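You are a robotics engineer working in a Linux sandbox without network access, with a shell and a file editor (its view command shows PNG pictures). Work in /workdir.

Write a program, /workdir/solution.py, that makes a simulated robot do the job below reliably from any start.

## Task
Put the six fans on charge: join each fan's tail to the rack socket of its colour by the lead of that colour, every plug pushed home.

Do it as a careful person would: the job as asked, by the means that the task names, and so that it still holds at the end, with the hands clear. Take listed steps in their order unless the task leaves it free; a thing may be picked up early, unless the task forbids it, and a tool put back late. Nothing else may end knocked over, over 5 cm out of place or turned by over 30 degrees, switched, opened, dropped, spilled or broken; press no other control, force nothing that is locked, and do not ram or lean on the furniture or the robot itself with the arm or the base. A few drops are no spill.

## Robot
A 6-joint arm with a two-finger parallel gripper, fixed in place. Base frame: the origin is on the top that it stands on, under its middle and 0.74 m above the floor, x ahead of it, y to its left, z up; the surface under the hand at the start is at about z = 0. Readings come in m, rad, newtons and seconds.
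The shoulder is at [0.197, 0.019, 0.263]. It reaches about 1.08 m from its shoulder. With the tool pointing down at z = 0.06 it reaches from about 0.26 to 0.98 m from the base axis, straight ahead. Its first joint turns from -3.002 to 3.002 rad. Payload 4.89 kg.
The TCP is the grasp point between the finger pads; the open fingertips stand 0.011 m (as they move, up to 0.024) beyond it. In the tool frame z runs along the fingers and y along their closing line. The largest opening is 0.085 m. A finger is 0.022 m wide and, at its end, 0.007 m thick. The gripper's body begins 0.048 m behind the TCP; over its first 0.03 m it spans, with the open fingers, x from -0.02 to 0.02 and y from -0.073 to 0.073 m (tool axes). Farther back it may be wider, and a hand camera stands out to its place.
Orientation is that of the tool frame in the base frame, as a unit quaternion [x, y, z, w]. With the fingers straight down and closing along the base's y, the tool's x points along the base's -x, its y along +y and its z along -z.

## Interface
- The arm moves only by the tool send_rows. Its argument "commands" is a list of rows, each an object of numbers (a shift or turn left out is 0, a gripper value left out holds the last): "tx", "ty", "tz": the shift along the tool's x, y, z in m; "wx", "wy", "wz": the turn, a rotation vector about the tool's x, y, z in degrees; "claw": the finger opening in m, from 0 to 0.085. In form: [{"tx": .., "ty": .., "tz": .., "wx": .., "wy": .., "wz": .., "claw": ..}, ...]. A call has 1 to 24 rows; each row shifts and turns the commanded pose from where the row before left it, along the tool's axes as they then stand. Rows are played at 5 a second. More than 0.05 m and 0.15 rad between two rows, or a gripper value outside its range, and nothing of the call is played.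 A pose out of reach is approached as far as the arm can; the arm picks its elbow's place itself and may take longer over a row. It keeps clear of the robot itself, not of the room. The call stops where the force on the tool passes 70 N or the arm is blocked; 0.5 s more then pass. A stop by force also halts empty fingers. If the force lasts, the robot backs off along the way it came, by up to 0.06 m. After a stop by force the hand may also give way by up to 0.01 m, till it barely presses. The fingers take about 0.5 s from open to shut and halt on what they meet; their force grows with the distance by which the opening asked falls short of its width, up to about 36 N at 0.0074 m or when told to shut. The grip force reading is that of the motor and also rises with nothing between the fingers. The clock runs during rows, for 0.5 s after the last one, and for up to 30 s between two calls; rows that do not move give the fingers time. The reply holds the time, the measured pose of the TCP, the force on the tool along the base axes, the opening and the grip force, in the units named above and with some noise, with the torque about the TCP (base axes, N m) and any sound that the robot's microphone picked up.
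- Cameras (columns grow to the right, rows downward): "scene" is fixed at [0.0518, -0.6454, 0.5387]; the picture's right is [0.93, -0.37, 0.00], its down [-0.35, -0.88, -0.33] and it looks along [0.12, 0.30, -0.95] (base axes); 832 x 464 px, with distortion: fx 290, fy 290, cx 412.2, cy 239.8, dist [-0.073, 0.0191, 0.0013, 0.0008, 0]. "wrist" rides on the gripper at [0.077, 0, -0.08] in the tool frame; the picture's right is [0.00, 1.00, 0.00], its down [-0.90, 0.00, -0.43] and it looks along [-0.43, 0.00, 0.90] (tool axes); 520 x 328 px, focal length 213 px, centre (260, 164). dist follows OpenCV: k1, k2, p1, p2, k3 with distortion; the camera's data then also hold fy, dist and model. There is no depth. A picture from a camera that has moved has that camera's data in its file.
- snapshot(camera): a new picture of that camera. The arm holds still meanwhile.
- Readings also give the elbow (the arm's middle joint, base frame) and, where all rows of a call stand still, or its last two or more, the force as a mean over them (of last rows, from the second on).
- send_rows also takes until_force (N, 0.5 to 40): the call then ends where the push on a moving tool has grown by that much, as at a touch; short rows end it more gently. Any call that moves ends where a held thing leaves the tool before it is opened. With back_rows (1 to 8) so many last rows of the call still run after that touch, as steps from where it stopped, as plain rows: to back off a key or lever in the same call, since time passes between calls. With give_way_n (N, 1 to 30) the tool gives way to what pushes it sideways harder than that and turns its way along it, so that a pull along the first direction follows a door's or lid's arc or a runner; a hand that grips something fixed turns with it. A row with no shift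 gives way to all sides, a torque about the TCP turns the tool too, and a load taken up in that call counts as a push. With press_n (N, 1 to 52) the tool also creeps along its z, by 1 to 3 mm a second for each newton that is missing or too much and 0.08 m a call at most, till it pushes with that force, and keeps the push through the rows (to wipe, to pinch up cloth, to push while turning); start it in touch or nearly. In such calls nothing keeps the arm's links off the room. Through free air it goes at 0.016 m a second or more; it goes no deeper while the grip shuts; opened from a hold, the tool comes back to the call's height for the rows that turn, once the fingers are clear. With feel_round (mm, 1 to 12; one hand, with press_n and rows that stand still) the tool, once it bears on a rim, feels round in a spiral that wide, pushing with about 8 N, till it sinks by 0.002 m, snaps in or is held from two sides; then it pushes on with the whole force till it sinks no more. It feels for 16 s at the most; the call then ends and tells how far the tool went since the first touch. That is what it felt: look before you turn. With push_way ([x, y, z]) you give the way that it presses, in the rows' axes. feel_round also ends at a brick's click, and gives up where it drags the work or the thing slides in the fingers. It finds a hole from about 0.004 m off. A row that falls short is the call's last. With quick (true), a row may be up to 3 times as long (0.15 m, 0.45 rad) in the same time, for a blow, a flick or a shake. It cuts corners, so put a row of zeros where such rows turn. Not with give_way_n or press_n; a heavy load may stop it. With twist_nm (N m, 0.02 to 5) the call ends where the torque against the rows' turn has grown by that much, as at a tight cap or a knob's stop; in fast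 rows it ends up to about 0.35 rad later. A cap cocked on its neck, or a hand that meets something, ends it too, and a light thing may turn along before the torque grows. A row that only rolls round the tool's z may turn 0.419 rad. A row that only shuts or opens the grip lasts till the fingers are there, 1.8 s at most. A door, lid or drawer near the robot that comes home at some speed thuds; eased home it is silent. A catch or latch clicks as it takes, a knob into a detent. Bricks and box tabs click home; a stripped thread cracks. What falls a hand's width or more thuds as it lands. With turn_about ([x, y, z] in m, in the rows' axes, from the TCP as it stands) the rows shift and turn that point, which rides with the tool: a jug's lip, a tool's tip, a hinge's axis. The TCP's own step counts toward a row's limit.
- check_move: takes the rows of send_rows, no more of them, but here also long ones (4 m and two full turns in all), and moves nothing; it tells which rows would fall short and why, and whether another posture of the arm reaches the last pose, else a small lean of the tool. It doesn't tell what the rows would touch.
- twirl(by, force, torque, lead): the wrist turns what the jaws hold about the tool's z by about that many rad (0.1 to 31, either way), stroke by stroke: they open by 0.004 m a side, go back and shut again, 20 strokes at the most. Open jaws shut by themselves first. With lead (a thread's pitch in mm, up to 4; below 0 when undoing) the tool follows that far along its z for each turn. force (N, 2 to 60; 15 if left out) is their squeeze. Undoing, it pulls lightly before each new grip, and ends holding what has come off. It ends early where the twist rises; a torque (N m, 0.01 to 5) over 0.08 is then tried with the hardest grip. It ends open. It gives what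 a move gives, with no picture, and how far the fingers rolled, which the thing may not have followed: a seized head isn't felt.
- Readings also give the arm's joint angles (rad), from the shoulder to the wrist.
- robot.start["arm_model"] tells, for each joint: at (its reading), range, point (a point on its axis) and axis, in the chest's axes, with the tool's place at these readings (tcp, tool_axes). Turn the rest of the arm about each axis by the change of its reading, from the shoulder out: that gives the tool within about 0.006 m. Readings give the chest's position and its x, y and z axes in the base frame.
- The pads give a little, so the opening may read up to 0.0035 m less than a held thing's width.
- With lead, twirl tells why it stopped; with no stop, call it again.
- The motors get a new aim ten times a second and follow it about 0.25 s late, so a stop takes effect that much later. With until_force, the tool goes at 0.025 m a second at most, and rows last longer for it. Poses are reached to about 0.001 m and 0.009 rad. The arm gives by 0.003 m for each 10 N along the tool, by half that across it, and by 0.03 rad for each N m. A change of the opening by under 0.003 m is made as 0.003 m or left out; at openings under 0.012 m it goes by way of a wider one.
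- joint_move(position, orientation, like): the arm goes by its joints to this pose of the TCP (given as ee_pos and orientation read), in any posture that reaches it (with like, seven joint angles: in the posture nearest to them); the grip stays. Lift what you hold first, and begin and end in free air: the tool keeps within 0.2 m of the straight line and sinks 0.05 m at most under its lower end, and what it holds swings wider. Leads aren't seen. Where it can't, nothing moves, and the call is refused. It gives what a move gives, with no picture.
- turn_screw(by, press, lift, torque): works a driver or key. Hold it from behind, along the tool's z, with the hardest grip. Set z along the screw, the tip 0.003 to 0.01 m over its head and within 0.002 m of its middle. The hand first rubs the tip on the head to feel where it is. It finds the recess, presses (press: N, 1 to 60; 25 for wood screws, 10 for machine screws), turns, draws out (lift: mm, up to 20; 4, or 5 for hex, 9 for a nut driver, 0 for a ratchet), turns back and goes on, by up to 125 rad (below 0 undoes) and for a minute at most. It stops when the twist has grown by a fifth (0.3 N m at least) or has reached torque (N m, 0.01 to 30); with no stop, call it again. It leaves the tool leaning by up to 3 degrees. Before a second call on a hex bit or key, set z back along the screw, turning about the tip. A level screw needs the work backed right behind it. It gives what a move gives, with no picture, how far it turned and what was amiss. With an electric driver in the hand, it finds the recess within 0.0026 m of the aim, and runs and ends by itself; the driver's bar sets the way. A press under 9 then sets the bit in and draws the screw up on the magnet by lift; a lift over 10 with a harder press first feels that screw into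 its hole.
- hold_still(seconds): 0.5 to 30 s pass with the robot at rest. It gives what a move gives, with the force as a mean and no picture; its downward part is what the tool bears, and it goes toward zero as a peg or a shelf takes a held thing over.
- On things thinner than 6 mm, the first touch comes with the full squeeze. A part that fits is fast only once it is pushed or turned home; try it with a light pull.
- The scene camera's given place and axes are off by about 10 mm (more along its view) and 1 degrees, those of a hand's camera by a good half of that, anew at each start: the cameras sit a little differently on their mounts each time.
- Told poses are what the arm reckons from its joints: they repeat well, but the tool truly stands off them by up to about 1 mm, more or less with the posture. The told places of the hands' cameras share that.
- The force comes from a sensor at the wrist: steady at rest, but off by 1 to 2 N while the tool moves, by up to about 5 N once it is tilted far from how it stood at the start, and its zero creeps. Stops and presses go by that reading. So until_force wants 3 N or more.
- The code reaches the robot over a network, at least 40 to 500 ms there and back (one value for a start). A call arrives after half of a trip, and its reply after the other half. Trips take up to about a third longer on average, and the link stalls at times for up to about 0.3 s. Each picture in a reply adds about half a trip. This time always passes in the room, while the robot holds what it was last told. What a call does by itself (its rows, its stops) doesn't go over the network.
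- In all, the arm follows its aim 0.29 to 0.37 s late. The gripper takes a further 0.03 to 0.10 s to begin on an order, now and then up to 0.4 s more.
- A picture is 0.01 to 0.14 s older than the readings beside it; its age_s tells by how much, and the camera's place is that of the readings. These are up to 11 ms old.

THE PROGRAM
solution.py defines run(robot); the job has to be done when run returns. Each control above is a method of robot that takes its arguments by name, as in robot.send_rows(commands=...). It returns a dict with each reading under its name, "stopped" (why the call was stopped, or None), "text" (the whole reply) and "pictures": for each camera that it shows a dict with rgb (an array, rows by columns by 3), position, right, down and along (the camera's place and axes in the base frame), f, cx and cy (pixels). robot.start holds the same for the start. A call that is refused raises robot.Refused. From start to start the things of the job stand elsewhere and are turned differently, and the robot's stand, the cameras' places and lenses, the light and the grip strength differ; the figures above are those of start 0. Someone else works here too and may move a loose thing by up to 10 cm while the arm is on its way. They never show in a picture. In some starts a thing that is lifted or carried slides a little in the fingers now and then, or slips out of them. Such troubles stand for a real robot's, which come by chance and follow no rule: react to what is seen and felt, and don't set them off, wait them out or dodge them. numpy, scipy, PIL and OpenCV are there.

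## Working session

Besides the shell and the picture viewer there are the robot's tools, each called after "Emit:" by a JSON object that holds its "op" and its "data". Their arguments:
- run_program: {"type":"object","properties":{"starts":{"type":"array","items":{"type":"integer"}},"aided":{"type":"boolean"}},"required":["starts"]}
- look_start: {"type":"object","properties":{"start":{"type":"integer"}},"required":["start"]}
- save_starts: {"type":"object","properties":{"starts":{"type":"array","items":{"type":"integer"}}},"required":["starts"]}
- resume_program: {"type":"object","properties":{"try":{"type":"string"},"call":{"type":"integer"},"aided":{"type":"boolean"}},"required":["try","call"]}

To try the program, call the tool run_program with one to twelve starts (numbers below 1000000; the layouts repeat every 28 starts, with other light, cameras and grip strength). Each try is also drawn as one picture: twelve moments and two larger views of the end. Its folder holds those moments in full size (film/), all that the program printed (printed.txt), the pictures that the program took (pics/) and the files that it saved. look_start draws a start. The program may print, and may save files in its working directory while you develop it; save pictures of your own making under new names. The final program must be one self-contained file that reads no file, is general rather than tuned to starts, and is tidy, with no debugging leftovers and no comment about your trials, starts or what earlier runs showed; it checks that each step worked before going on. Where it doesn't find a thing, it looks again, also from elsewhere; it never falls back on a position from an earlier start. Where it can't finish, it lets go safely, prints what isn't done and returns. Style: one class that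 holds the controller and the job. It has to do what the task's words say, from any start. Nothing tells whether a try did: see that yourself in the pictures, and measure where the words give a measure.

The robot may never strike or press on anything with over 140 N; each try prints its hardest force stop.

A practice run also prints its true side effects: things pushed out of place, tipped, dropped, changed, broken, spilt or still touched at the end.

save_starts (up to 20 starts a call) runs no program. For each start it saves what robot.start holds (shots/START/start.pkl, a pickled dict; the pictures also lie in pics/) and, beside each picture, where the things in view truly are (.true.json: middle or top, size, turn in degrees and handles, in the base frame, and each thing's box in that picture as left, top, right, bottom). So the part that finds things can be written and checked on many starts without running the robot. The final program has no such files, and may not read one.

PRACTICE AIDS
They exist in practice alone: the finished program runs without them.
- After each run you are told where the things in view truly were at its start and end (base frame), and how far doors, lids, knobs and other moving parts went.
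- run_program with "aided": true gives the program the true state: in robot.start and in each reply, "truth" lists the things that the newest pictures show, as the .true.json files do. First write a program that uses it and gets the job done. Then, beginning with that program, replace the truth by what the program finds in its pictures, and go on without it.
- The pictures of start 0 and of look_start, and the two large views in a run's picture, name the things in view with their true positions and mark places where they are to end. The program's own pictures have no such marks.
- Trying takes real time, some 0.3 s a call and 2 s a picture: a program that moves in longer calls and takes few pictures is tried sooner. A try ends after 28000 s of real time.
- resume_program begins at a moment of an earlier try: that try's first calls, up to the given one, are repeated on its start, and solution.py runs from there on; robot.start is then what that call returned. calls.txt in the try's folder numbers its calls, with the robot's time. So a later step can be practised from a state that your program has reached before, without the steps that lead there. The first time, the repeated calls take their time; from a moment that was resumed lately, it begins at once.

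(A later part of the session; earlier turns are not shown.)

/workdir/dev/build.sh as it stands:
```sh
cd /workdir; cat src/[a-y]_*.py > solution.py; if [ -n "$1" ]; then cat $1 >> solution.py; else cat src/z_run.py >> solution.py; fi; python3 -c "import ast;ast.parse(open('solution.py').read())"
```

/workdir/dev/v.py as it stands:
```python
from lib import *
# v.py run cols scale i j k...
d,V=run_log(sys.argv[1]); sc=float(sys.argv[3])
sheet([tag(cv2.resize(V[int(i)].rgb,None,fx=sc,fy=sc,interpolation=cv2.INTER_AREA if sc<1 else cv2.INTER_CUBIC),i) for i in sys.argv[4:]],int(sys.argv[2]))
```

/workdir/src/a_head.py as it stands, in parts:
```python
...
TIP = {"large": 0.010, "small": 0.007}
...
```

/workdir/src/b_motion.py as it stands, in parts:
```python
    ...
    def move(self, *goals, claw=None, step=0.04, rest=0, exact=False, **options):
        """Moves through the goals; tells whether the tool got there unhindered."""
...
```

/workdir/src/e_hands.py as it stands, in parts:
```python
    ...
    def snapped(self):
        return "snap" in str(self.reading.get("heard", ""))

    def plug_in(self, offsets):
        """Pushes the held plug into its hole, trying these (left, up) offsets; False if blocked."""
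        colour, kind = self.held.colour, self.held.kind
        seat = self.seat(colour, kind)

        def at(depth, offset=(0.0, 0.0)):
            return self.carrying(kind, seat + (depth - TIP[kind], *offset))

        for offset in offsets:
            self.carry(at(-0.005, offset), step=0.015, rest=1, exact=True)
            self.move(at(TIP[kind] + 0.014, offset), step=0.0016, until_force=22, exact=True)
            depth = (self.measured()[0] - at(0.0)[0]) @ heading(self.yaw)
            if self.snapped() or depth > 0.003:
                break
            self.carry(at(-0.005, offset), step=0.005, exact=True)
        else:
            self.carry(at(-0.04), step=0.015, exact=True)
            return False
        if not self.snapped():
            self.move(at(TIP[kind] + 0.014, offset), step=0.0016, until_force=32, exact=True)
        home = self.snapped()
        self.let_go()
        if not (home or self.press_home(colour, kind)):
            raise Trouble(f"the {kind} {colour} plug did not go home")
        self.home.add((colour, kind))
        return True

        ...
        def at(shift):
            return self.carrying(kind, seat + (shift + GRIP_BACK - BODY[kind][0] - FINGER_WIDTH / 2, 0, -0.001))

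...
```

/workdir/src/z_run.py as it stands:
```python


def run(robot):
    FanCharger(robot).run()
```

View /workdir/runs/021_start0/film.png

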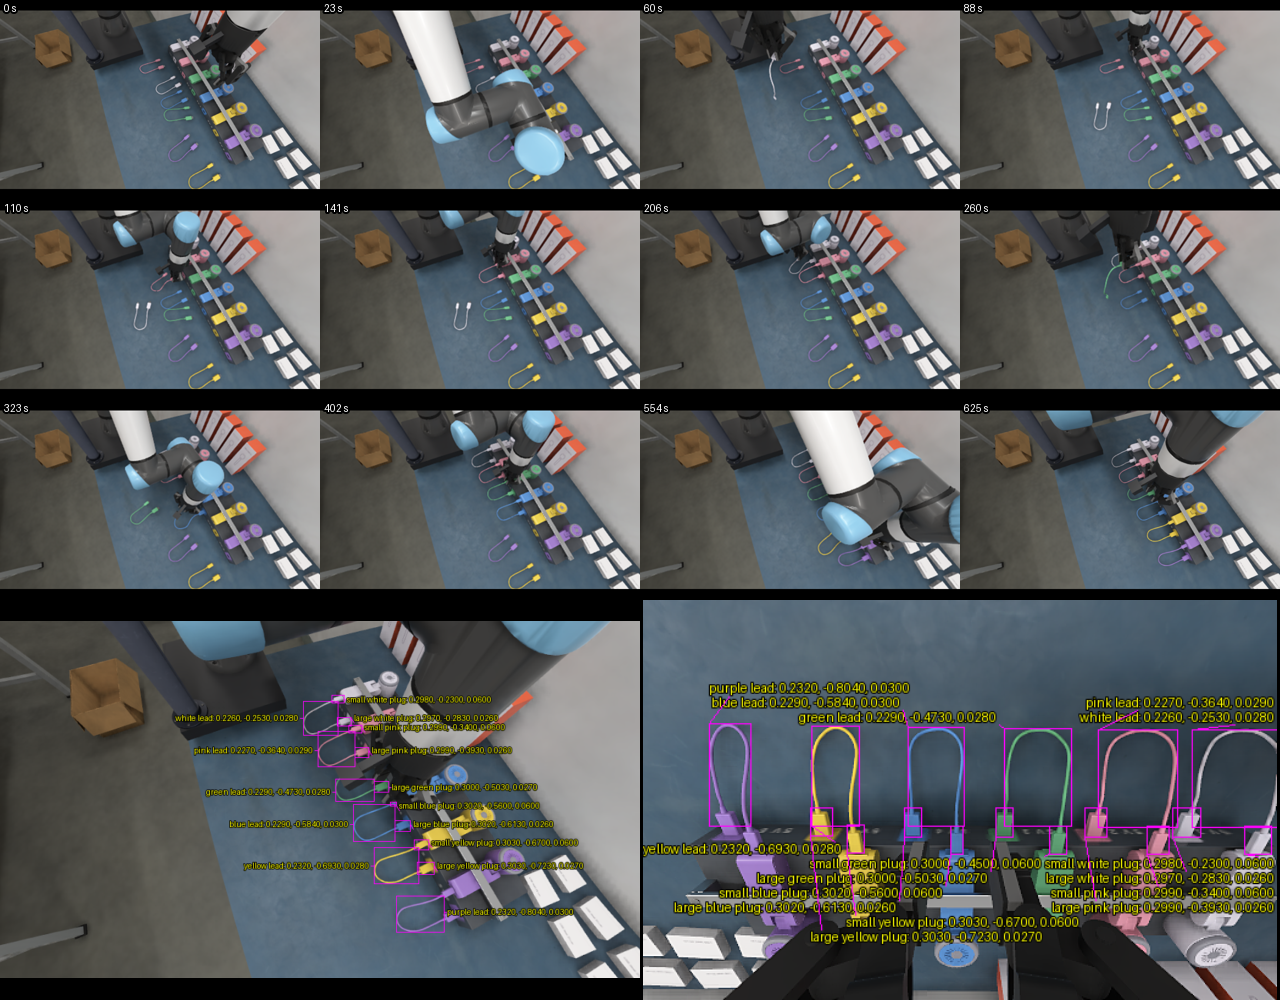

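```bash
cd /workdir; python3 - <<'E'
f='src/e_hands.py'; s=open(f).read()
a='''        if not self.snapped():
            self.move(at(TIP[kind] + 0.014, offset), step=0.0016, until_force=32, exact=True)
        home = self.snapped()
'''
b='''        home = self.snapped()
        self.move(at(TIP[kind] + 0.014, offset), step=0.0016, until_force=30, exact=True)
        home |= self.snapped()
'''
assert a in s; open(f,'w').write(s.replace(a,b))
E
cat > dev/s.py <<'E'
# summary of the anomalies in runs whose names start with the argument
import sys,glob,re
for pat in sys.argv[1:]:
  for d in sorted(glob.glob(f'/workdir/runs/{pat}*')):
    try: L=open(d+'/dev.txt').read().splitlines()
    except Exception: print(d,'no trace'); continue
    print('==',d.split('/')[-1],open(d+'/printed.txt').read().strip().splitlines()[-1],'| aside',sum('lay_aside' in l for l in L),'folds',sum(' fold ' in l for l in L),'impass',sum('impassable' in l for l in L),'lag',sum('LAG' in l for l in L))
    step=''; shown=None; ins=[]
    for l in L:
        odd=False
        if 'STEP' in l: step=l; odd='redo' in l or float(re.search(r'awk (\S+)',l).group(1))>0.5
        elif ' ends ' in l:
            m=re.search(r'ends v\d+ \[\s*(\S+)\s+(\S+)\s*\]',l)
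            odd=not m or abs(float(m[1])+float(m[2]))>2.4 or abs(float(m[1])-float(m[2]))>3.2
        elif ' seen ' in l:
            m=re.search(r'\[(\S+), (\S+), \S+\] (\S+) (\w+).*cost (\S+)( TRUE \[(\S+), (\S+), \S+\] (\S+) (\S+))?',l)
            odd=m[4]=='edge' or float(m[5])>0.3
            if m[6]: odd|=abs(float(m[1])-float(m[7]))>2.5 or abs(float(m[2])-float(m[8]))>2.5 or abs(float(m[3])-float(m[9]))>6 or abs(float(m[10])-90)>7
        elif ' insp ' in l:
            m=re.search(r'\(\[(\S+),',l); ins.append(float(m[1]) if m else -99)
        else: odd=any(k in l for k in ('SETBACK','BLOCKED','SHORT','PRESS','pressed','heard','Error','File'))
        if odd:
            if step!=shown and l!=step: print(step[:60])
            shown=step; print(l[:190])
    print('   insp',ins)
E
bash dev/build.sh dev/t_dev.py
```

```text
(no output)
```

Emit:
{"op": "run_program", "data": {"starts": [7,26,11,12], "aided": true}}

```text
start 7: the program ran to its end; ended at 2092 s after 1300 calls; force stops 0; side effects: none; picture: runs/022_start7/film.png
truly, at the start (base frame, m): white lead middle [0.222, 0.365, 0.002]; small white plug middle [0.148, 0.337, 0.004], turned 92.0 degrees; large white plug middle [0.147, 0.39, 0.005], turned 92.0 degrees; pink lead middle [0.309, 0.318, 0.002]; small pink plug middle [0.249, 0.267, 0.004], turned 112.0 degrees; large pink plug middle [0.23, 0.316, 0.005], turned 112.0 degrees; green lead middle [0.223, 0.603, 0.006]; small green plug middle [0.147, 0.576, 0.004], turned 81.0 degrees; large green plug middle [0.156, 0.628, 0.005], turned 81.0 degrees; blue lead middle [0.25, 0.469, 0.002]; small blue plug middle [0.172, 0.459, 0.004], turned 78.0 degrees; large blue plug middle [0.184, 0.511, 0.005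], turned 78.0 degrees; yellow lead middle [0.239, 0.814, 0.002]; large yellow plug middle [0.174, 0.86, 0.005], turned 75.0 degrees; purple lead middle [0.289, 0.654, 0.003]; small purple plug middle [0.217, 0.621, 0.005], turned 95.0 degrees
truly, at the end (base frame, m): white lead middle [0.165, 0.135, 0.005]; small white plug middle [0.141, 0.187, 0.004], turned -133.0 degrees; large white plug middle [0.128, 0.205, 0.01], turned -164.0 degrees; pink lead middle [0.14, 0.3, 0.041]; small pink plug middle [0.096, 0.3, 0.061], turned 87.0 degrees; large pink plug middle [0.098, 0.354, 0.026], turned 89.0 degrees; green lead middle [0.167, 0.442, 0.028]; small green plug middle [0.098, 0.41, 0.06], turned 89.0 degrees; large green plug middle [0.1, 0.463, 0.027], turned 89.0 degrees; blue lead middle [0.173, 0.542, 0.028]; small blue plug middle [0.1, 0.521, 0.06], turned 89.0 degrees; large blue plug middle [0.102, 0.574, 0.026], turned 89.0 degrees; yellow lead middle [0.175, 0.652, 0.027]; small yellow plug middle [0.103, 0.631, 0.06], turned 89.0 degrees; large yellow plug middle [0.104, 0.684, 0.027], turned 90.0 degrees; purple lead middle [0.177, 0.762, 0.029]
the fingers.
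Setback: the fingers did not shut on the small white plug.
Setback: the fingers did not shut on the small white plug.
Setback: the fingers did not shut on the small white plug.
Setback: the fingers did not shut on the large white plug.
Setback: the fingers did not shut on the small white plug.
Setback: the fingers did not shut on the large white plug.
Setback: the fingers did not shut on the large white plug.
Setback: the fingers did not shut on the small white plug.
Setback: the fingers did not shut on the small white plug.
Setback: the fingers did not shut on the large white plug.
Setback: the fingers did not shut on the small white plug.
Setback: the fingers did not shut on the large white plug.
Setback: the fingers did not shut on the large white plug.
Setback: the fingers did not shut on the small white plug.
Setback: the fingers did not shut on the large white plug.
Setback: the fingers did not shut on the small white plug.
Setback: a finger came down on something.
Setback: the fingers did not shut on the large white plug.
Setback: the fingers did not shut on the large white plug.
Setback: the fingers did not shut on the small white plug.
Setback: a finger came down on something.
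Setback: the fingers did not shut on the large white plug.
Setback: the fingers did not shut on the small white plug.
Setback: the fingers did not shut on the large white plug.
Setback: the fingers did not shut on the large white plug.
Setback: a finger came down on something.
Setback: the fingers did not shut on the large white plug.
Setback: a finger came down on something.
Setback: a finger came down on something.
Setback: the fingers did not shut on the large white plug.
Setback: the fingers did not shut on the large white plug.
Setback: a finger came down on something.
Setback: the fingers did not shut on the large white plug.
Setback: a finger came down on something.
Setback: the fingers did not shut on the large white plug.
Setback: a finger came down on something.
Setback: the fingers did not shut on the large white plug.
Setback: a finger came down on something.
Setback: the fingers did not shut on the large white plug.
Setback: a finger came down on something.
Setback: the fingers did not shut on the large white plug.
Setback: a finger came down on something.
Setback: the fingers did not shut on the large white plug.
Setback: a finger came down on something.
Not done. These plugs are not home: small white
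home 11 pictures 190 sim 2092 real 2192 cpu 84

start 26: the program ran to its end; ended at 555 s after 372 calls; force stops 0; side effects: none; picture: runs/022_start26/film.png
truly, at the start (base frame, m): white lead middle [0.754, -0.131, 0.002]; small white plug middle [0.75, -0.21, 0.004], turned 158.0 degrees; large white plug middle [0.701, -0.19, 0.005], turned 158.0 degrees; pink lead middle [0.83, -0.179, 0.002]; small pink plug middle [0.852, -0.255, 0.004], turned 178.0 degrees; large pink plug middle [0.799, -0.252, 0.005], turned 178.0 degrees; green lead middle [0.477, -0.135, 0.003]; small green plug middle [0.501, -0.209, 0.005], turned 179.0 degrees; large green plug middle [0.454, -0.21, 0.005], turned -178.0 degrees; blue lead middle [0.533, -0.155, 0.004]; small blue plug middle [0.597, -0.202, 0.004], turned -145.0 degrees; large blue plug middle [0.553, -0.231, 0.005], turned -145.0 degrees; yellow lead middle [0.314, -0.102, 0.002]; small yellow plug middle [0.328, -0.18, 0.004], turned 172.0 degrees; large yellow plug middle [0.276, -0.172, 0.005], turned 172.0 degrees; purple lead middle [0.391, -0.193, 0.002]
truly, at the end (base frame, m): white lead middle [0.806, -0.226, 0.028]; small white plug middle [0.828, -0.298, 0.06], turned 180.0 degrees; large white plug middle [0.775, -0.297, 0.026], turned 180.0 degrees; pink lead middle [0.696, -0.225, 0.029]; small pink plug middle [0.718, -0.297, 0.06], turned 180.0 degrees; large pink plug middle [0.665, -0.296, 0.026], turned 180.0 degrees; green lead middle [0.588, -0.226, 0.026]; small green plug middle [0.608, -0.297, 0.06], turned 180.0 degrees; large green plug middle [0.555, -0.296, 0.027], turned 180.0 degrees; blue lead middle [0.475, -0.223, 0.03]; small blue plug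 middle [0.498, -0.296, 0.06], turned 180.0 degrees; large blue plug middle [0.445, -0.295, 0.026], turned 180.0 degrees; yellow lead middle [0.366, -0.223, 0.028]; small yellow plug middle [0.388, -0.295, 0.06], turned 180.0 degrees; large yellow plug middle [0.335, -0.294, 0.026], turned 180.0 degrees; purple lead middle [0.25, -0.22, 0.041]
All six fans are on charge.
home 12 pictures 77 sim 555 real 818 cpu 34

start 11: the program ran to its end; ended at 499 s after 350 calls; force stops 0; side effects: none; picture: runs/022_start11/film.png
truly, at the start (base frame, m): white lead middle [0.164, 0.385, 0.002]; small white plug middle [0.096, 0.426, 0.004], turned 39.0 degrees; large white plug middle [0.138, 0.459, 0.005], turned 39.0 degrees; pink lead middle [0.074, 0.265, 0.002]; small pink plug middle [0.009, 0.31, 0.004], turned 36.0 degrees; large pink plug middle [0.052, 0.341, 0.005], turned 36.0 degrees; green lead middle [0.321, 0.499, 0.002]; small green plug middle [0.258, 0.547, 0.004], turned 33.0 degrees; large green plug middle [0.303, 0.576, 0.005], turned 33.0 degrees; blue lead middle [0.25, 0.467, 0.002]; small blue plug middle [0.172, 0.48, 0.004], turned 61.0 degrees; large blue plug middle [0.198, 0.526, 0.005], turned 61.0 degrees; yellow lead middle [0.469, 0.663, 0.002]; small yellow plug middle [0.401, 0.703, 0.004], turned 40.0 degrees; large yellow plug middle [0.442, 0.737, 0.005], turned 40.0 degrees; purple lead middle [0.423, 0.615, 0.002]
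truly, at the end (base frame, m): white lead middle [0.081, 0.377, 0.029]; small white plug middle [0.013, 0.41, 0.06], turned 47.0 degrees; large white plug middle [0.05, 0.448, 0.026], turned 47.0 degrees; pink lead middle [0.157, 0.458, 0.028]; small pink plug middle [0.088, 0.49, 0.06], turned 47.0 degrees; large pink plug middle [0.126, 0.528, 0.026], turned 47.0 degrees; green lead middle [0.232, 0.537, 0.029]; small green plug middle [0.164, 0.57, 0.06], turned 47.0 degrees; large green plug middle [0.201, 0.608, 0.026], turned 47.0 degrees; blue lead middle [0.308, 0.617, 0.028]; small blue plug middle [0.24, 0.65, 0.06], turned 47.0 degrees; large blue plug middle [0.277, 0.688, 0.027], turned 47.0 degrees; yellow lead middle [0.383, 0.697, 0.029]; small yellow plug middle [0.315, 0.73, 0.06], turned 47.0 degrees; large yellow plug middle [0.352, 0.768, 0.027], turned 47.0 degrees; purple lead middle [0.459, 0.776, 0.029]
All six fans are on charge.
home 12 pictures 73 sim 499 real 748 cpu 36

start 12: the program ran to its end; ended at 543 s after 350 calls; force stops 0; side effects: none; picture: runs/022_start12/film.png
truly, at the start (base frame, m): white lead middle [0.353, -0.158, 0.002]; small white plug middle [0.402, -0.096, 0.004], turned -57.0 degrees; large white plug middle [0.431, -0.141, 0.005], turned -57.0 degrees; pink lead middle [0.291, -0.021, 0.002]; small pink plug middle [0.342, 0.04, 0.004], turned -59.0 degrees; large pink plug middle [0.369, -0.005, 0.005], turned -58.0 degrees; green lead middle [0.546, -0.289, 0.002]; small green plug middle [0.601, -0.232, 0.004], turned -63.0 degrees; large green plug middle [0.624, -0.28, 0.005], turned -63.0 degrees; blue lead middle [0.476, -0.227, 0.002]; small blue plug middle [0.51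, -0.156, 0.004], turned -45.0 degrees; large blue plug middle [0.547, -0.194, 0.005], turned -45.0 degrees; yellow lead middle [0.705, -0.439, 0.002]; small yellow plug middle [0.738, -0.366, 0.004], turned -43.0 degrees; large yellow plug middle [0.776, -0.403, 0.005], turned -43.0 degrees; purple lead middle [0.576, -0.406, 0.002]
truly, at the end (base frame, m): white lead middle [0.351, -0.035, 0.026]; small white plug middle [0.385, 0.031, 0.06], turned -45.0 degrees; large white plug middle [0.422, -0.007, 0.026], turned -44.0 degrees; pink lead middle [0.428, -0.114, 0.029]; small pink plug middle [0.463, -0.047, 0.06], turned -45.0 degrees; large pink plug middle [0.5, -0.085, 0.026], turned -45.0 degrees; green lead middle [0.506, -0.191, 0.028]; small green plug middle [0.541, -0.125, 0.06], turned -45.0 degrees; large green plug middle [0.578, -0.163, 0.026], turned -45.0 degrees; blue lead middle [0.584, -0.27, 0.029]; small blue plug middle [0.619, -0.203, 0.06], turned -45.0 degrees; large blue plug middle [0.656, -0.241, 0.026], turned -45.0 degrees; yellow lead middle [0.661, -0.347, 0.03]; small yellow plug middle [0.696, -0.28, 0.06], turned -45.0 degrees; large yellow plug middle [0.733, -0.319, 0.027], turned -45.0 degrees; purple lead middle [0.739, -0.425, 0.029]
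All six fans are on charge.
home 12 pictures 73 sim 543 real 776 cpu 34
```

```bash
cd /workdir; python3 dev/s.py 022
```

```text
== 022_start11 home 12 pictures 73 sim 499 real 748 cpu 36 | aside 3 folds 0 impass 9 lag 0
 437 STEP v63 connect large pink awk 1.00 covered  loose 2 home 10
   insp [-0.8, -0.6, -0.7, -0.6, -0.8, -0.5, -1.0, -0.9, -0.5, -0.1, -0.5, -0.5]
== 022_start12 home 12 pictures 73 sim 543 real 776 cpu 34 | aside 3 folds 2 impass 0 lag 1
   insp [-0.9, -0.6, -0.8, -0.4, -1.0, -1.0, -0.9, -0.6, -1.0, 0.4, -0.9, -0.6]
== 022_start26 home 12 pictures 77 sim 555 real 818 cpu 34 | aside 3 folds 2 impass 0 lag 2
 239 STEP v35 connect large purple awk 0.06 covered {'blue',
 263  ends v38 [-3.1 -0.5]
 381 STEP v54 lay_aside large green awk 1.20 covered {'blue', 'green'} loose 4 home 8
 414 STEP v58 connect large green awk 1.20 covered {'green'} loose 4 home 8
 418  seen v59 [-164.5, -159.8, 4.9] -1 flat roll 0 cost 0.07 TRUE [-164.7, -160.0, 6.4] -1 80
 449  PRESS green large
 462  pressed True
 462 STEP v61 connect small green awk 1.20 covered {'green'} loose 4 home 9
   insp [-0.7, -0.6, -0.4, -0.4, -0.7, -0.3, -0.8, -0.7, -0.5, -0.4, -0.7, -0.5]
== 022_start7 home 11 pictures 190 sim 2092 real 2192 cpu 84 | aside 4 folds 89 impass 98 lag 4
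  80 STEP v15 lay_aside large white awk 0.00 covered {'green
  94  seen v16 [-100.4, 281.9, 5.0] -9 flat roll 0 cost 0.08 TRUE [-98.2, 282.6, 4.5] 171 90
 134 STEP v19 connect large pink awk 0.00 covered {'green', 
 150   heard None [-0.3, -1.6, 6.7] [-152.4, 198.4, 23.9]
 175 STEP v22 connect small pink awk 0.00 covered {'green', 
 191   SHORT [-77.5, 218.0, 80.0] [-70.2, 147.4, 80.2] [-70.2, 147.4, 80.2] stopped in row 5: the held thing left the tool; the commanded pose is now the measured one [0.963, 0.22, 0.0, 2.48
 191 SETBACK the small pink plug slipped out of the fingers
 202 STEP v27 connect large white awk 0.00 covered {'green',
 216  seen v28 [-116.8, 331.3, 4.9] -23 flat roll 0 cost 0.08 TRUE [-115.1, 331.3, 4.5] 157 90
 247 STEP v30 connect small white awk 0.00 covered {'green',
 251  seen v32 [-44.1, 263.1, 4.7] 31 flat roll 1 cost 0.31 TRUE [-43.9, 263.6, 3.5] -150 90
 262   heard pop [0.6, -0.2, -0.1] [-78.2, 328.2, 82.9]
 262  ends v34 [-0.3 -6.6] TRUE [-71.1, 329.1, 57.5] 180 76
 268   SHORT [-77.9, 328.1, 22.3] [-78.2, 328.1, 42.9] [-78.1, 328.2, 42.6] None [0.407, 0.363, 0.0, 2.478, -0.297, -1.567, 0.422]
 276  seen v36 [-48.8, 310.1, 6.8] -50 flat roll 18 cost 0.23 TRUE [-68.9, 321.1, 3.5] 176 90
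 283 SETBACK the fingers did not shut on the small white plug
 300 STEP v38 connect small pink awk 0.70 covered {'green', 'blue', 'purple'} loose 10 home 2
 338 STEP v43 connect small white awk 1.03 covered {'green', 'blue', 'purple'} loose 9 home 3
 351  seen v44 [-48.7, 310.6, 6.5] -51 flat roll 19 cost 0.22 TRUE [-67.0, 325.2, 3.5] 162 90
 358 SETBACK the fingers did not shut on the small white plug
 414 STEP v50 connect small white awk 1.87 covered {'green', 'blue', 'purple'} loose 9 home 3
 427  seen v51 [-49.0, 310.2, 6.9] -50 flat roll 17 cost 0.25 TRUE [-67.0, 325.2, 3.5] 163 90
 434 SETBACK the fingers did not shut on the small white plug
 491 STEP v57 redo large white awk 0.00 covered {'green', 'blue', 'purple'} loose 9 home 3
 507 SETBACK the fingers did not shut on the large white plug
 523 STEP v59 connect large green awk 1.20 covered {'green', 'blue', 'purple'} loose 9 home 3
 561 STEP v62 connect small green awk 1.20 covered {'green', 'blue', 'purple'} loose 9 home 4
 589 STEP v67 connect large purple awk 1.00 covered {'blue'} loose 7 home 5
 795 STEP v91 connect small white awk 2.30 covered  loose 1 home 11
 806  seen v92 [-48.8, 310.2, 6.9] -51 flat roll 17 cost 0.24 TRUE [-67.0, 325.2, 3.5] 161 90
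 814 SETBACK the fingers did not shut on the small white plug
 832 STEP v94 redo large white awk 0.70 covered  loose 1 home 11
 846 SETBACK the fingers did not shut on the large white plug
 863 STEP v96 redo large white awk 1.40 covered  loose 1 home 11
 877 SETBACK the fingers did not shut on the large white plug
 894 STEP v98 connect small white awk 3.00 covered  loose 1 home 11
 905  seen v99 [-48.8, 310.4, 6.7] -52 flat roll 17 cost 0.25 TRUE [-66.0, 325.2, 3.5] 162 90
 912 SETBACK the fingers did not shut on the small white plug
 932 STEP v101 connect small white awk 3.97 covered  loose 1 home 11
 944  seen v102 [-48.7, 310.7, 6.7] -55 flat roll 16 cost 0.25 TRUE [-66.0, 325.2, 3.5] 157 90
 951 SETBACK the fingers did not shut on the small white plug
 969 STEP v104 redo large white awk 2.10 covered  loose 1 home 11
 982 SETBACK the fingers did not shut on the large white plug
 999 STEP v106 connect small white awk 4.47 covered  loose 1 home 11
1010  seen v107 [-48.7, 311.2, 6.7] -57 flat roll 19 cost 0.25 TRUE [-65.0, 326.2, 3.5] 154 90
1017 SETBACK the fingers did not shut on the small white plug
1034 STEP v109 redo large white awk 2.80 covered  loose 1 home 11
1048 SETBACK the fingers did not shut on the large white plug
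1065 STEP v111 redo large white awk 3.50 covered  loose 1 home 11
1079 SETBACK the fingers did not shut on the large white plug
1096 STEP v113 connect small white awk 5.23 covered  loose 1 home 11
1107  seen v114 [-47.8, 311.5, 9.1] -59 edge roll 32 cost 0.25 TRUE [-63.0, 327.2, 3.5] 151 90
1114 SETBACK the fingers did not shut on the small white plug
1132 STEP v116 redo large white awk 4.20 covered  loose 1 home 11
1146 SETBACK the fingers did not shut on the large white plug
1163 STEP v118 connect small white awk 6.60 covered  loose 1 home 11
1174  seen v119 [-48.0, 311.9, 6.7] -64 flat roll 19 cost 0.26 TRUE [-63.0, 328.2, 3.5] 148 90
1182 SETBACK the fingers did not shut on the small white plug
1199 STEP v121 connect small white awk 6.50 covered  loose 1 home 11
1210  seen v122 [-48.4, 312.4, 6.8] -68 flat roll 18 cost 0.25 TRUE [-61.1, 329.3, 3.5] 144 90
1215 SETBACK a finger came down on something
1216   heard None [-9.8, -1.3, -0.3] [-52.7, 315.9, 29.7]
1233 STEP v124 redo large white awk 4.90 covered  loose 1 home 11
1246 SETBACK the fingers did not shut on the large white plug
1264 STEP v126 redo large white awk 5.60 covered  loose 1 home 11
1277 SETBACK the fingers did not shut on the large white plug
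1294 STEP v128 connect small white awk 7.27 covered  loose 1 home 11
1305  seen v129 [-48.4, 312.4, 6.8] -66 flat roll 17 cost 0.24 TRUE [-61.1, 329.3, 3.5] 144 90
1312 SETBACK the fingers did not shut on the small white plug
1330 STEP v131 connect small white awk 8.10 covered  loose 1 home 11
1341  seen v132 [-47.7, 312.4, 6.3] -67 flat roll 21 cost 0.24 TRUE [-60.1, 330.3, 3.5] 144 90
1345 SETBACK a finger came down on something
1347   heard None [-9.9, -1.5, -1.0] [-52.2, 316.3, 29.4]
1364 STEP v134 redo large white awk 6.30 covered  loose 1 home 11
1377 SETBACK the fingers did not shut on the large white plug
1394 STEP v136 connect small white awk 8.80 covered  loose 1 home 11
1405  seen v137 [-47.9, 312.5, 6.6] -68 flat roll 18 cost 0.25 TRUE [-60.1, 330.3, 3.5] 144 90
1412 SETBACK the fingers did not shut on the small white plug
1430 STEP v139 redo large white awk 7.00 covered  loose 1 home 11
1443 SETBACK the fingers did not shut on the large white plug
1461 STEP v141 redo large white awk 7.70 covered  loose 1 home 11
1474 SETBACK the fingers did not shut on the large white plug
1491 STEP v143 connect small white awk 9.57 covered  loose 1 home 11
1502  seen v144 [-47.5, 313.4, 6.6] -75 flat roll -19 cost 0.26 TRUE [-59.1, 331.3, 3.5] 138 90
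1506 SETBACK a finger came down on something
1508   heard None [-12.4, 1.0, 0.1] [-52.1, 317.6, 32.0]
1525 STEP v146 redo large white awk 8.40 covered  loose 1 home 11
1539 SETBACK the fingers did not shut on the large white plug
1556 STEP v148 connect small white awk 10.67 covered  loose 1 home 11
1568  seen v149 [-47.1, 312.7, 6.4] -75 flat roll 19 cost 0.25 TRUE [-59.1, 331.3, 3.5] 138 90
1572 SETBACK a finger came down on something
1573   heard None [-12.2, 2.0, 0.8] [-51.9, 317.3, 33.1]
1589 STEP v151 connect small white awk 10.97 covered  loose 1 home 11
1600  seen v152 [-47.3, 313.4, 6.7] -75 flat roll -18 cost 0.25 TRUE [-59.1, 331.3, 3.5] 138 90
1604 SETBACK a finger came down on something
1606   heard None [-12.0, -0.8, -2.3] [-53.0, 316.8, 29.9]
1622 STEP v154 redo large white awk 9.10 covered  loose 1 home 11
1635 SETBACK the fingers did not shut on the large white plug
1653 STEP v156 redo large white awk 9.80 covered  loose 1 home 11
1666 SETBACK the fingers did not shut on the large white plug
1683 STEP v158 connect small white awk 11.73 covered  loose 1 home 11
1694  seen v159 [-47.2, 313.6, 6.7] -75 flat roll 17 cost 0.26 TRUE [-59.1, 331.3, 3.5] 138 90
1698 SETBACK a finger came down on something
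1700   heard None [-9.6, -0.5, 1.1] [-52.0, 318.3, 31.5]
1716 STEP v161 redo large white awk 10.50 covered  loose 1 home 11
1730 SETBACK the fingers did not shut on the large white plug
1748 STEP v163 connect small white awk 12.77 covered  loose 1 home 11
1759  seen v164 [-47.2, 313.0, 6.4] -74 flat roll 20 cost 0.23 TRUE [-59.1, 331.3, 3.5] 138 90
1763 SETBACK a finger came down on something
1765   heard None [-10.3, -0.6, 1.6] [-51.4, 316.5, 33.5]
1782 STEP v166 redo large white awk 11.20 covered  loose 1 home 11
1795 SETBACK the fingers did not shut on the large white plug
1813 STEP v168 connect small white awk 13.33 covered  loose 1 home 11
1824  seen v169 [-47.3, 313.6, 6.5] -74 flat roll -18 cost 0.25 TRUE [-59.1, 331.3, 3.5] 138 90
1828 SETBACK a finger came down on something
1830   heard None [-10.4, 0.1, 1.3] [-51.8, 317.3, 32.1]
1846 STEP v171 redo large white awk 11.90 covered  loose 1 home 11
1860 SETBACK the fingers did not shut on the large white plug
1876 STEP v173 connect small white awk 13.83 covered  loose 1 home 11
1887  seen v174 [-47.2, 313.5, 6.6] -76 flat roll -22 cost 0.25 TRUE [-59.1, 331.3, 3.5] 138 90
1892 SETBACK a finger came down on something
1893   heard None [-14.5, -0.6, -1.9] [-52.7, 317.7, 29.3]
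1909 STEP v176 redo large white awk 12.60 covered  loose 1 home 11
1922 SETBACK the fingers did not shut on the large white plug
1941 STEP v178 connect small white awk 15.00 covered  loose 1 home 11
1954  seen v179 [-47.1, 313.5, 6.5] -75 flat roll 20 cost 0.25 TRUE [-59.1, 331.3, 3.5] 138 90
1958 SETBACK a finger came down on something
1960   heard None [-11.5, -0.3, 0.4] [-51.5, 317.7, 33.9]
1976 STEP v181 redo large white awk 13.30 covered  loose 1 home 11
1989 SETBACK the fingers did not shut on the large white plug
2006 STEP v183 connect small white awk 15.50 covered  loose 1 home 11
2018  seen v184 [-47.0, 313.4, 6.3] -75 flat roll 22 cost 0.24 TRUE [-59.1, 331.3, 3.5] 138 90
2022 SETBACK a finger came down on something
2023   heard None [-13.0, -0.0, 1.2] [-51.8, 317.4, 32.4]
2040 STEP v186 redo large white awk 14.00 covered  loose 1 home 11
2053 SETBACK the fingers did not shut on the large white plug
2070 STEP v188 connect small white awk 16.07 covered  loose 1 home 11
2081  seen v189 [-46.9, 313.1, 6.3] -76 flat roll -23 cost 0.24 TRUE [-59.1, 331.3, 3.5] 138 90
2085 SETBACK a finger came down on something
2087   heard None [-11.4, 0.0, 3.1] [-50.5, 317.3, 35.5]
   insp []
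```

```bash
cd /workdir; sed -i 's/print(l\[:190\])/n+=1; n<=26 and print(l[:170])/; s/if step!=shown and l!=step: print/if step!=shown and l!=step and n<26: print/; s/step=..; shown=None; ins=\[\]/step=""; shown=None; ins=[]; n=0/' dev/s.py; awk '$1>=175 && $1<=285' runs/022_start7/dev.txt | cut -c1-170; awk '$1>=491 && $1<=508' runs/022_start7/dev.txt | cut -c1-150; cd dev; python3 v.py 022_start7 3 1 23 24 28 31 32 34 35 36 44
```

```text
 175 STEP v22 connect small pink awk 0.00 covered {'green', 'blue', 'purple'} loose 12 home 1
 181  seen v24 [-70.0, 136.4, 5.0] -91 flat roll -3 cost 0.09 TRUE [-69.7, 138.1, 3.5] -91 90
 188  grip z 23.8 gap 0.0127 36.0
 191   SHORT [-77.5, 218.0, 80.0] [-70.2, 147.4, 80.2] [-70.2, 147.4, 80.2] stopped in row 5: the held thing left the tool; the commanded pose is now the measured one [0.
 191 SETBACK the small pink plug slipped out of the fingers
 194   impassable to [-100.0, 240.0, 260.0]
 194   impassable to [-100.2, 221.1, 260.0]
 202 STEP v27 connect large white awk 0.00 covered {'green', 'pink', 'blue', 'purple'} loose 11 home 1
 202 fold True
 216  seen v28 [-116.8, 331.3, 4.9] -23 flat roll 0 cost 0.08 TRUE [-115.1, 331.3, 4.5] 157 90
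 224  grip z 23.0 gap 0.0181 35.6
 236  ends v30 [-0.3  0. ] TRUE [-57.1, 275.3, 25.5] 180 90
 242    push [-19.1, 274.8, 46.0] F [-0.5, 0.2, -0.8] gap 0.0181 stopped in row 16 snap
 244    push [-18.9, 274.7, 45.7] F [-0.6, 0.3, -1.5] gap 0.0181 stopped in row 7: 
 247 STEP v30 connect small white awk 0.00 covered {'green', 'pink', 'blue', 'purple'} loose 11 home 2
 251  seen v32 [-44.1, 263.1, 4.7] 31 flat roll 1 cost 0.31 TRUE [-43.9, 263.6, 3.5] -150 90
 259  grip z 27.7 gap 0.0127 36.1
 262   heard pop [0.6, -0.2, -0.1] [-78.2, 328.2, 82.9]
 262  ends v34 [-0.3 -6.6] TRUE [-71.1, 329.1, 57.5] 180 76
 268   SHORT [-77.9, 328.1, 22.3] [-78.2, 328.1, 42.9] [-78.1, 328.2, 42.6] None [0.407, 0.363, 0.0, 2.478, -0.297, -1.567, 0.422]
 276  seen v36 [-48.8, 310.1, 6.8] -50 flat roll 18 cost 0.23 TRUE [-68.9, 321.1, 3.5] 176 90
 283  grip z 23.6 gap 0.0181 36.0
 283 SETBACK the fingers did not shut on the small white plug
 491 STEP v57 redo large white awk 0.00 covered {'green', 'blue', 'purple'} loose 9 home 3
 491 fold True
 507  grip z 45.2 gap 0.0 29.1
 507 SETBACK the fingers did not shut on the large white plug
```

View /workdir/dev/a.png

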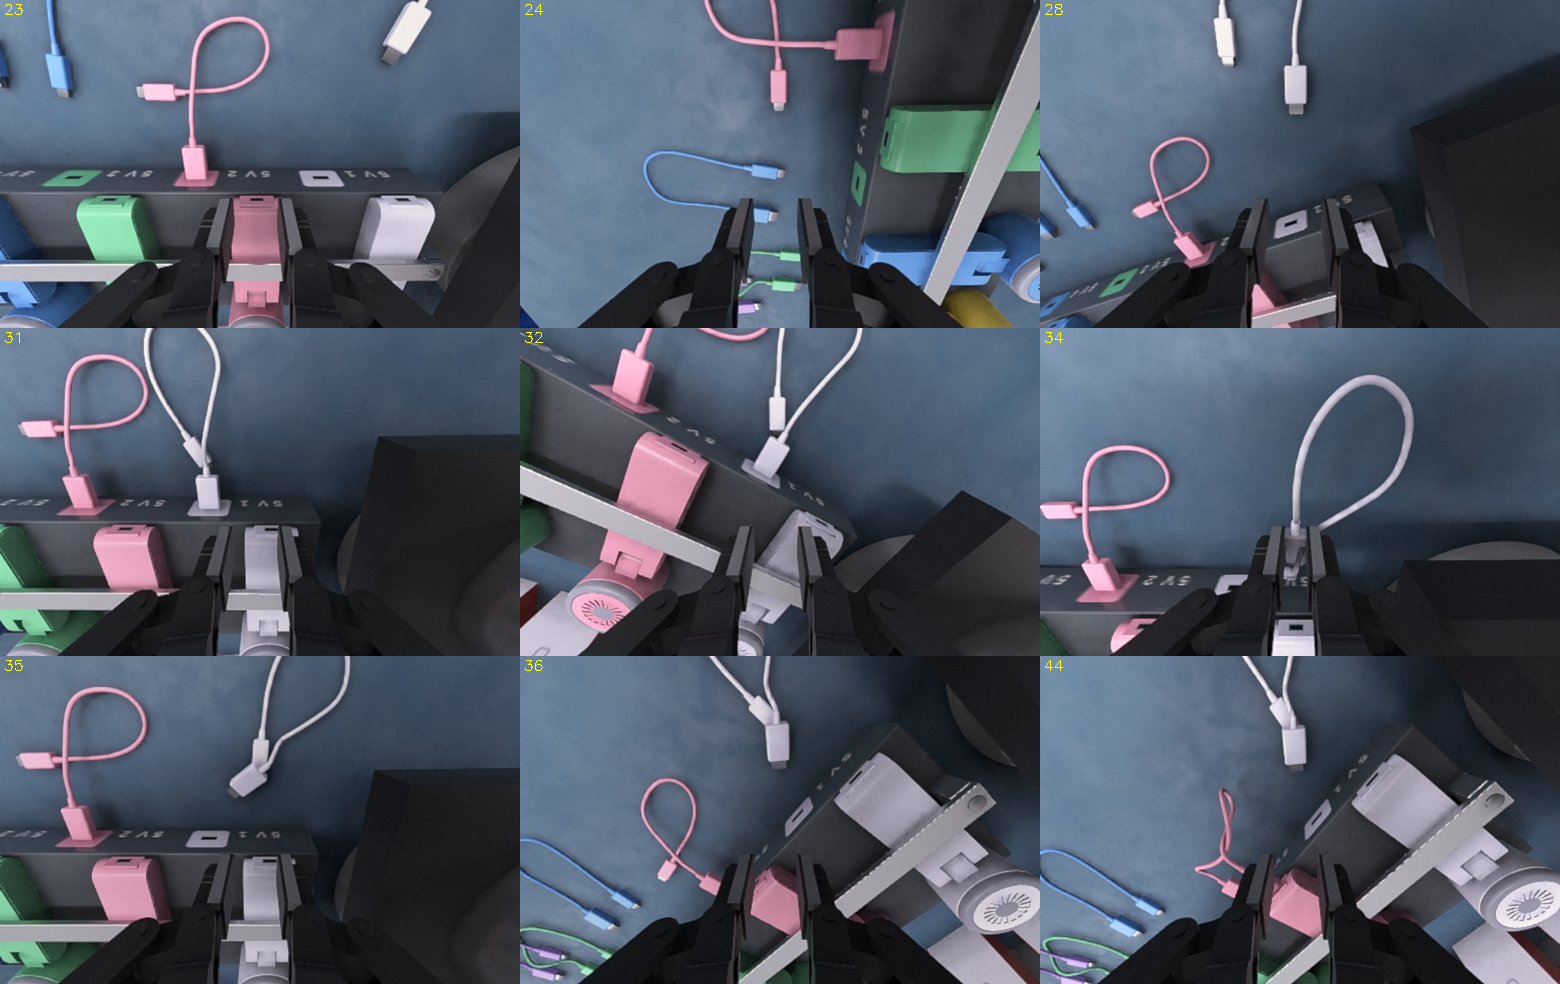

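```bash
cd /workdir; awk '$1<=175' runs/022_start7/dev.txt | cut -c1-150; cd dev; python3 v.py 022_start7 3 1 10 11 12 14 15 16 18 19 20
```

```text
  32 rack [8.770e-02 5.193e-01 5.000e-04] 179.0 mount [1.3, -2.0, 4.4] [ 0.22  0.37 -0.24]
  35   impassable to [-40.0, 190.0, 260.0]
  35   impassable to [-40.0, 190.0, 260.0]
  35   impassable to [-37.6, 176.3, 260.0]
  39 STEP v11 lay_aside large white awk 0.00 covered {'green'} loose 12 home 0
  45  seen v12 [-63.3, 127.7, 4.8] 3 flat roll 0 cost 0.10 TRUE [-61.6, 128.2, 4.5] 3 90
  45  aside to [-90.0, 290.0, 4.0] 0
  53  grip z 23.5 gap 0.0181 35.6
  55   impassable to [-50.7, 281.0, 300.0]
  55   impassable to [-64.6, 233.0, 300.0]
  55   impassable to [-78.6, 185.0, 300.0]
  60   impassable to [-105.5, 257.2, 45.0]
  60   impassable to [-105.5, 257.2, 45.0]
  60   impassable to [-105.5, 257.2, 45.0]
  72   impassable to [-40.0, 190.0, 260.0]
  72   impassable to [-40.0, 190.0, 260.0]
  72   impassable to [-37.6, 176.3, 260.0]
  80 STEP v15 lay_aside large white awk 0.00 covered {'green', 'pink', 'blue', 'purple'} loose 12 home 0
  80 fold True
  94  seen v16 [-100.4, 281.9, 5.0] -9 flat roll 0 cost 0.08 TRUE [-98.2, 282.6, 4.5] 171 90
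  94  aside to [-120.0, 330.0, 4.0] 0
 102  grip z 23.0 gap 0.0181 36.3
 119 fold False
 126   impassable to [-40.0, 190.0, 260.0]
 126   impassable to [-40.0, 190.0, 260.0]
 126   impassable to [-37.6, 176.3, 260.0]
 134 STEP v19 connect large pink awk 0.00 covered {'green', 'blue', 'purple'} loose 12 home 0
 141  seen v20 [-147.4, 200.7, 7.0] 22 flat roll -1 cost 0.13 TRUE [-145.9, 201.8, 4.5] 22 90
 150   heard None [-0.3, -1.6, 6.7] [-152.4, 198.4, 23.9]
 150  grip z 23.2 gap 0.0181 35.1
 152   impassable to [-9.9, 210.0, 300.0]
 152   impassable to [-9.9, 210.0, 300.0]
 152   impassable to [-13.4, 172.6, 300.0]
 157   impassable to [-64.9, 165.0, 45.3]
 157   impassable to [-64.9, 165.0, 45.3]
 157   impassable to [-64.9, 165.0, 45.3]
 164  ends v22 [-0.3 -0. ] TRUE [-58.2, 166.3, 25.5] 0 90
 169    push [-22.3, 164.6, 45.5] F [6.9, 4.6, 10.2] gap 0.0181 stopped in row 13 
 172    push [-18.9, 164.5, 45.8] F [-1.3, -0.2, 0.1] gap 0.0181 stopped in row 11 snap
 175 STEP v22 connect small pink awk 0.00 covered {'green', 'blue', 'purple'} loose 12 home 1
```

View /workdir/dev/a.png

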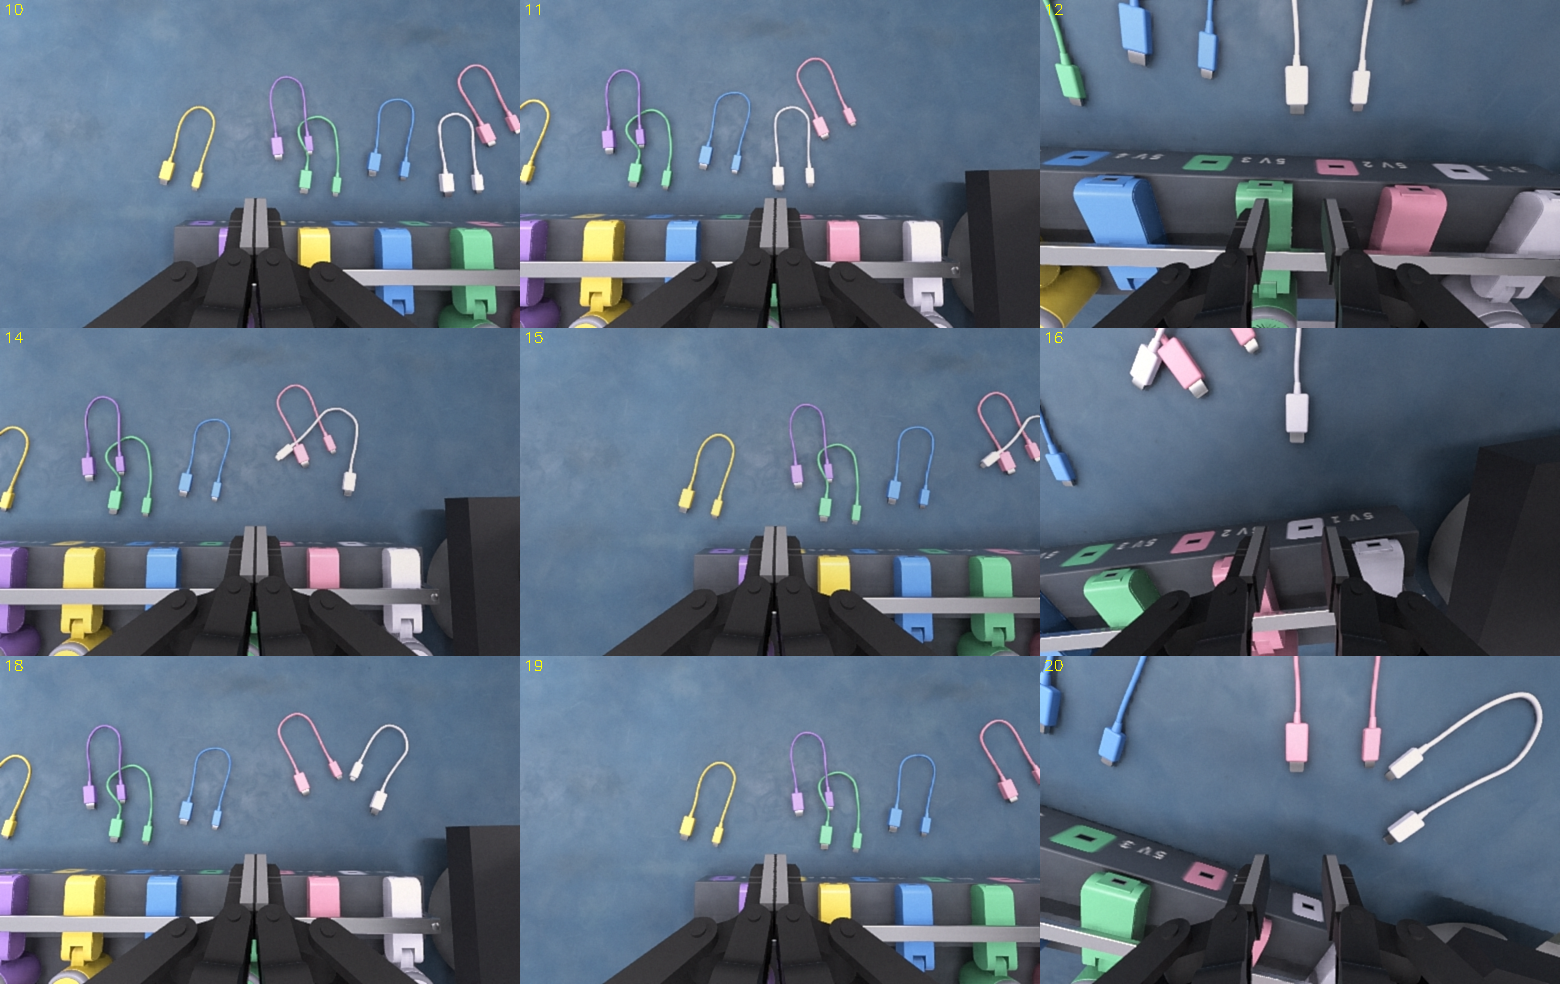

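```bash
cd /workdir; awk '$1>=381 && $1<=463' runs/022_start26/dev.txt | cut -c1-150; awk '$1>=437 && $1<=455' runs/022_start11/dev.txt | cut -c1-150; grep -h "aside to\|LAG" runs/022_start{26,11,12}/dev.txt | cut -c1-120; grep -h "push" runs/022_start{26,11,12}/dev.txt | awk '{printf "%s%s ", $3, ($NF=="snap"?"S":"")} END{print ""}' | tr -d '[,'; grep -h "seen" runs/022_start{26,11,12}/dev.txt | grep -o "TRUE.*" | awk '{printf "%s/%s ",$4,$NF}'; cd dev; python3 v.py 022_start26 3 1 53 54 55 57 58 59
```

```text
 381 STEP v54 lay_aside large green awk 1.20 covered {'blue', 'green'} loose 4 home 8
 385  seen v55 [-99.5, -46.3, 4.9] 2 flat roll 0 cost 0.08 TRUE [-99.5, -46.5, 4.4] 2 90
 385  aside to [-170.0, -160.0, 4.0] 0
 392  grip z 23.1 gap 0.018 38.5
 414 STEP v58 connect large green awk 1.20 covered {'green'} loose 4 home 8
 418  seen v59 [-164.5, -159.8, 4.9] -1 flat roll 0 cost 0.07 TRUE [-164.7, -160.0, 6.4] -1 80
 425  grip z 23.0 gap 0.018 38.7
 439  ends v61 [0.6 0.4] TRUE [-59.1, 54.7, 27.4] 0 81
 443    push [-23.4, 55.0, 45.9] F [-1.7, 1.7, -1.8] gap 0.018 stopped in row 12 
 445    push [-21.1, 55.1, 45.0] F [3.0, 1.7, -3.4] gap 0.018 stopped in row 9: 
 449  PRESS green large
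 456    push [-40.3, 55.1, 42.6] F [-1.7, 1.6, 0.7] gap 0.0076 stopped in row 19 snap
 458   LAG [-43.3, 55.0, 43.7] [-43.0, 55.4, 42.6] [-43.2, 55.4, 42.6] None 
 462  pressed True
 462 STEP v61 connect small green awk 1.20 covered {'green'} loose 4 home 9
 437 STEP v63 connect large pink awk 1.00 covered  loose 2 home 10
 440  seen v64 [-235.3, 309.1, 6.3] 8 flat roll 0 cost 0.13 TRUE [-235.8, 309.1, 4.3] 7 88
 447  grip z 26.1 gap 0.018 34.1
 448   impassable to [-10.4, 210.0, 300.0]
 448   impassable to [-10.4, 210.0, 300.0]
 448   impassable to [-10.4, 210.0, 300.0]
  36  aside to [-240.0, 160.0, 4.0] 0
 204  aside to [-240.0, -120.0, 4.0] 0
 314   LAG [-16.3, -221.9, 79.7] [-16.3, -222.1, 79.5] [-16.3, -222.1, 79.5] None 
 385  aside to [-170.0, -160.0, 4.0] 0
 458   LAG [-43.3, 55.0, 43.7] [-43.0, 55.4, 42.6] [-43.2, 55.4, 42.6] None 
  36  aside to [-240.0, 310.0, 4.0] 0
  72  aside to [-240.0, 120.0, 4.0] 0
 166  aside to [-240.0, -260.0, 4.0] 0
  38  aside to [-230.0, 130.0, 4.0] 45
 203   LAG [-17.3, 327.9, 79.2] [-18.3, 327.8, 80.6] [-18.3, 327.8, 80.6] None 
 222  aside to [-220.0, 50.0, 4.0] 0
 381  aside to [-170.0, -50.0, 4.0] 0
-19.9S -19.6 -16.7S -16.2 -19.5S -19.3 -17.7S -17.2 -21.9 -18.8S -16.8S -16.3 -19.2S -19.3 -16.7S -16.4 -23.4 -21.1 -40.3S -17.0S -16.6 -19.7S -19.3 -17.1S -16.3 -19.8S -19.6 -17.7S -17.0 -20.1S -19.8 -17.7S -17.0 -19.8S -19.6 -17.4S -16.9 -19.8S -19.7 -17.3S -16.7 -19.8S -19.6 -17.0S -16.5 -20.6S -19.9 -17.6S -17.1 -19.8S -19.7 -17.5S -17.3 -19.3S -19.1 -19.4S -17.3 -19.7S -19.7 -17.8S -17.4 -19.4S -19.5 -17.6S -17.4 -19.3S -19.2 -17.6S -17.3 -19.8S -19.6 -16.9S -16.7 
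4.4]/90 4.4]/90 3.4]/90 4.4]/88 3.4]/90 4.4]/90 4.4]/88 3.4]/90 4.4]/90 6.4]/80 3.4]/90 4.4]/90 3.4]/90 4.3]/90 4.3]/90 4.3]/90 3.3]/90 4.3]/90 4.3]/90 3.3]/90 4.3]/90 3.3]/90 4.3]/88 3.3]/90 4.3]/88 3.3]/90 4.3]/88 3.3]/90 4.1]/90 4.1]/90 3.1]/90 4.1]/86 3.1]/90 4.1]/90 4.1]/90 3.1]/90 4.1]/87 3.1]/90 4.1]/90 4.1]/87 3.1]/90 
```

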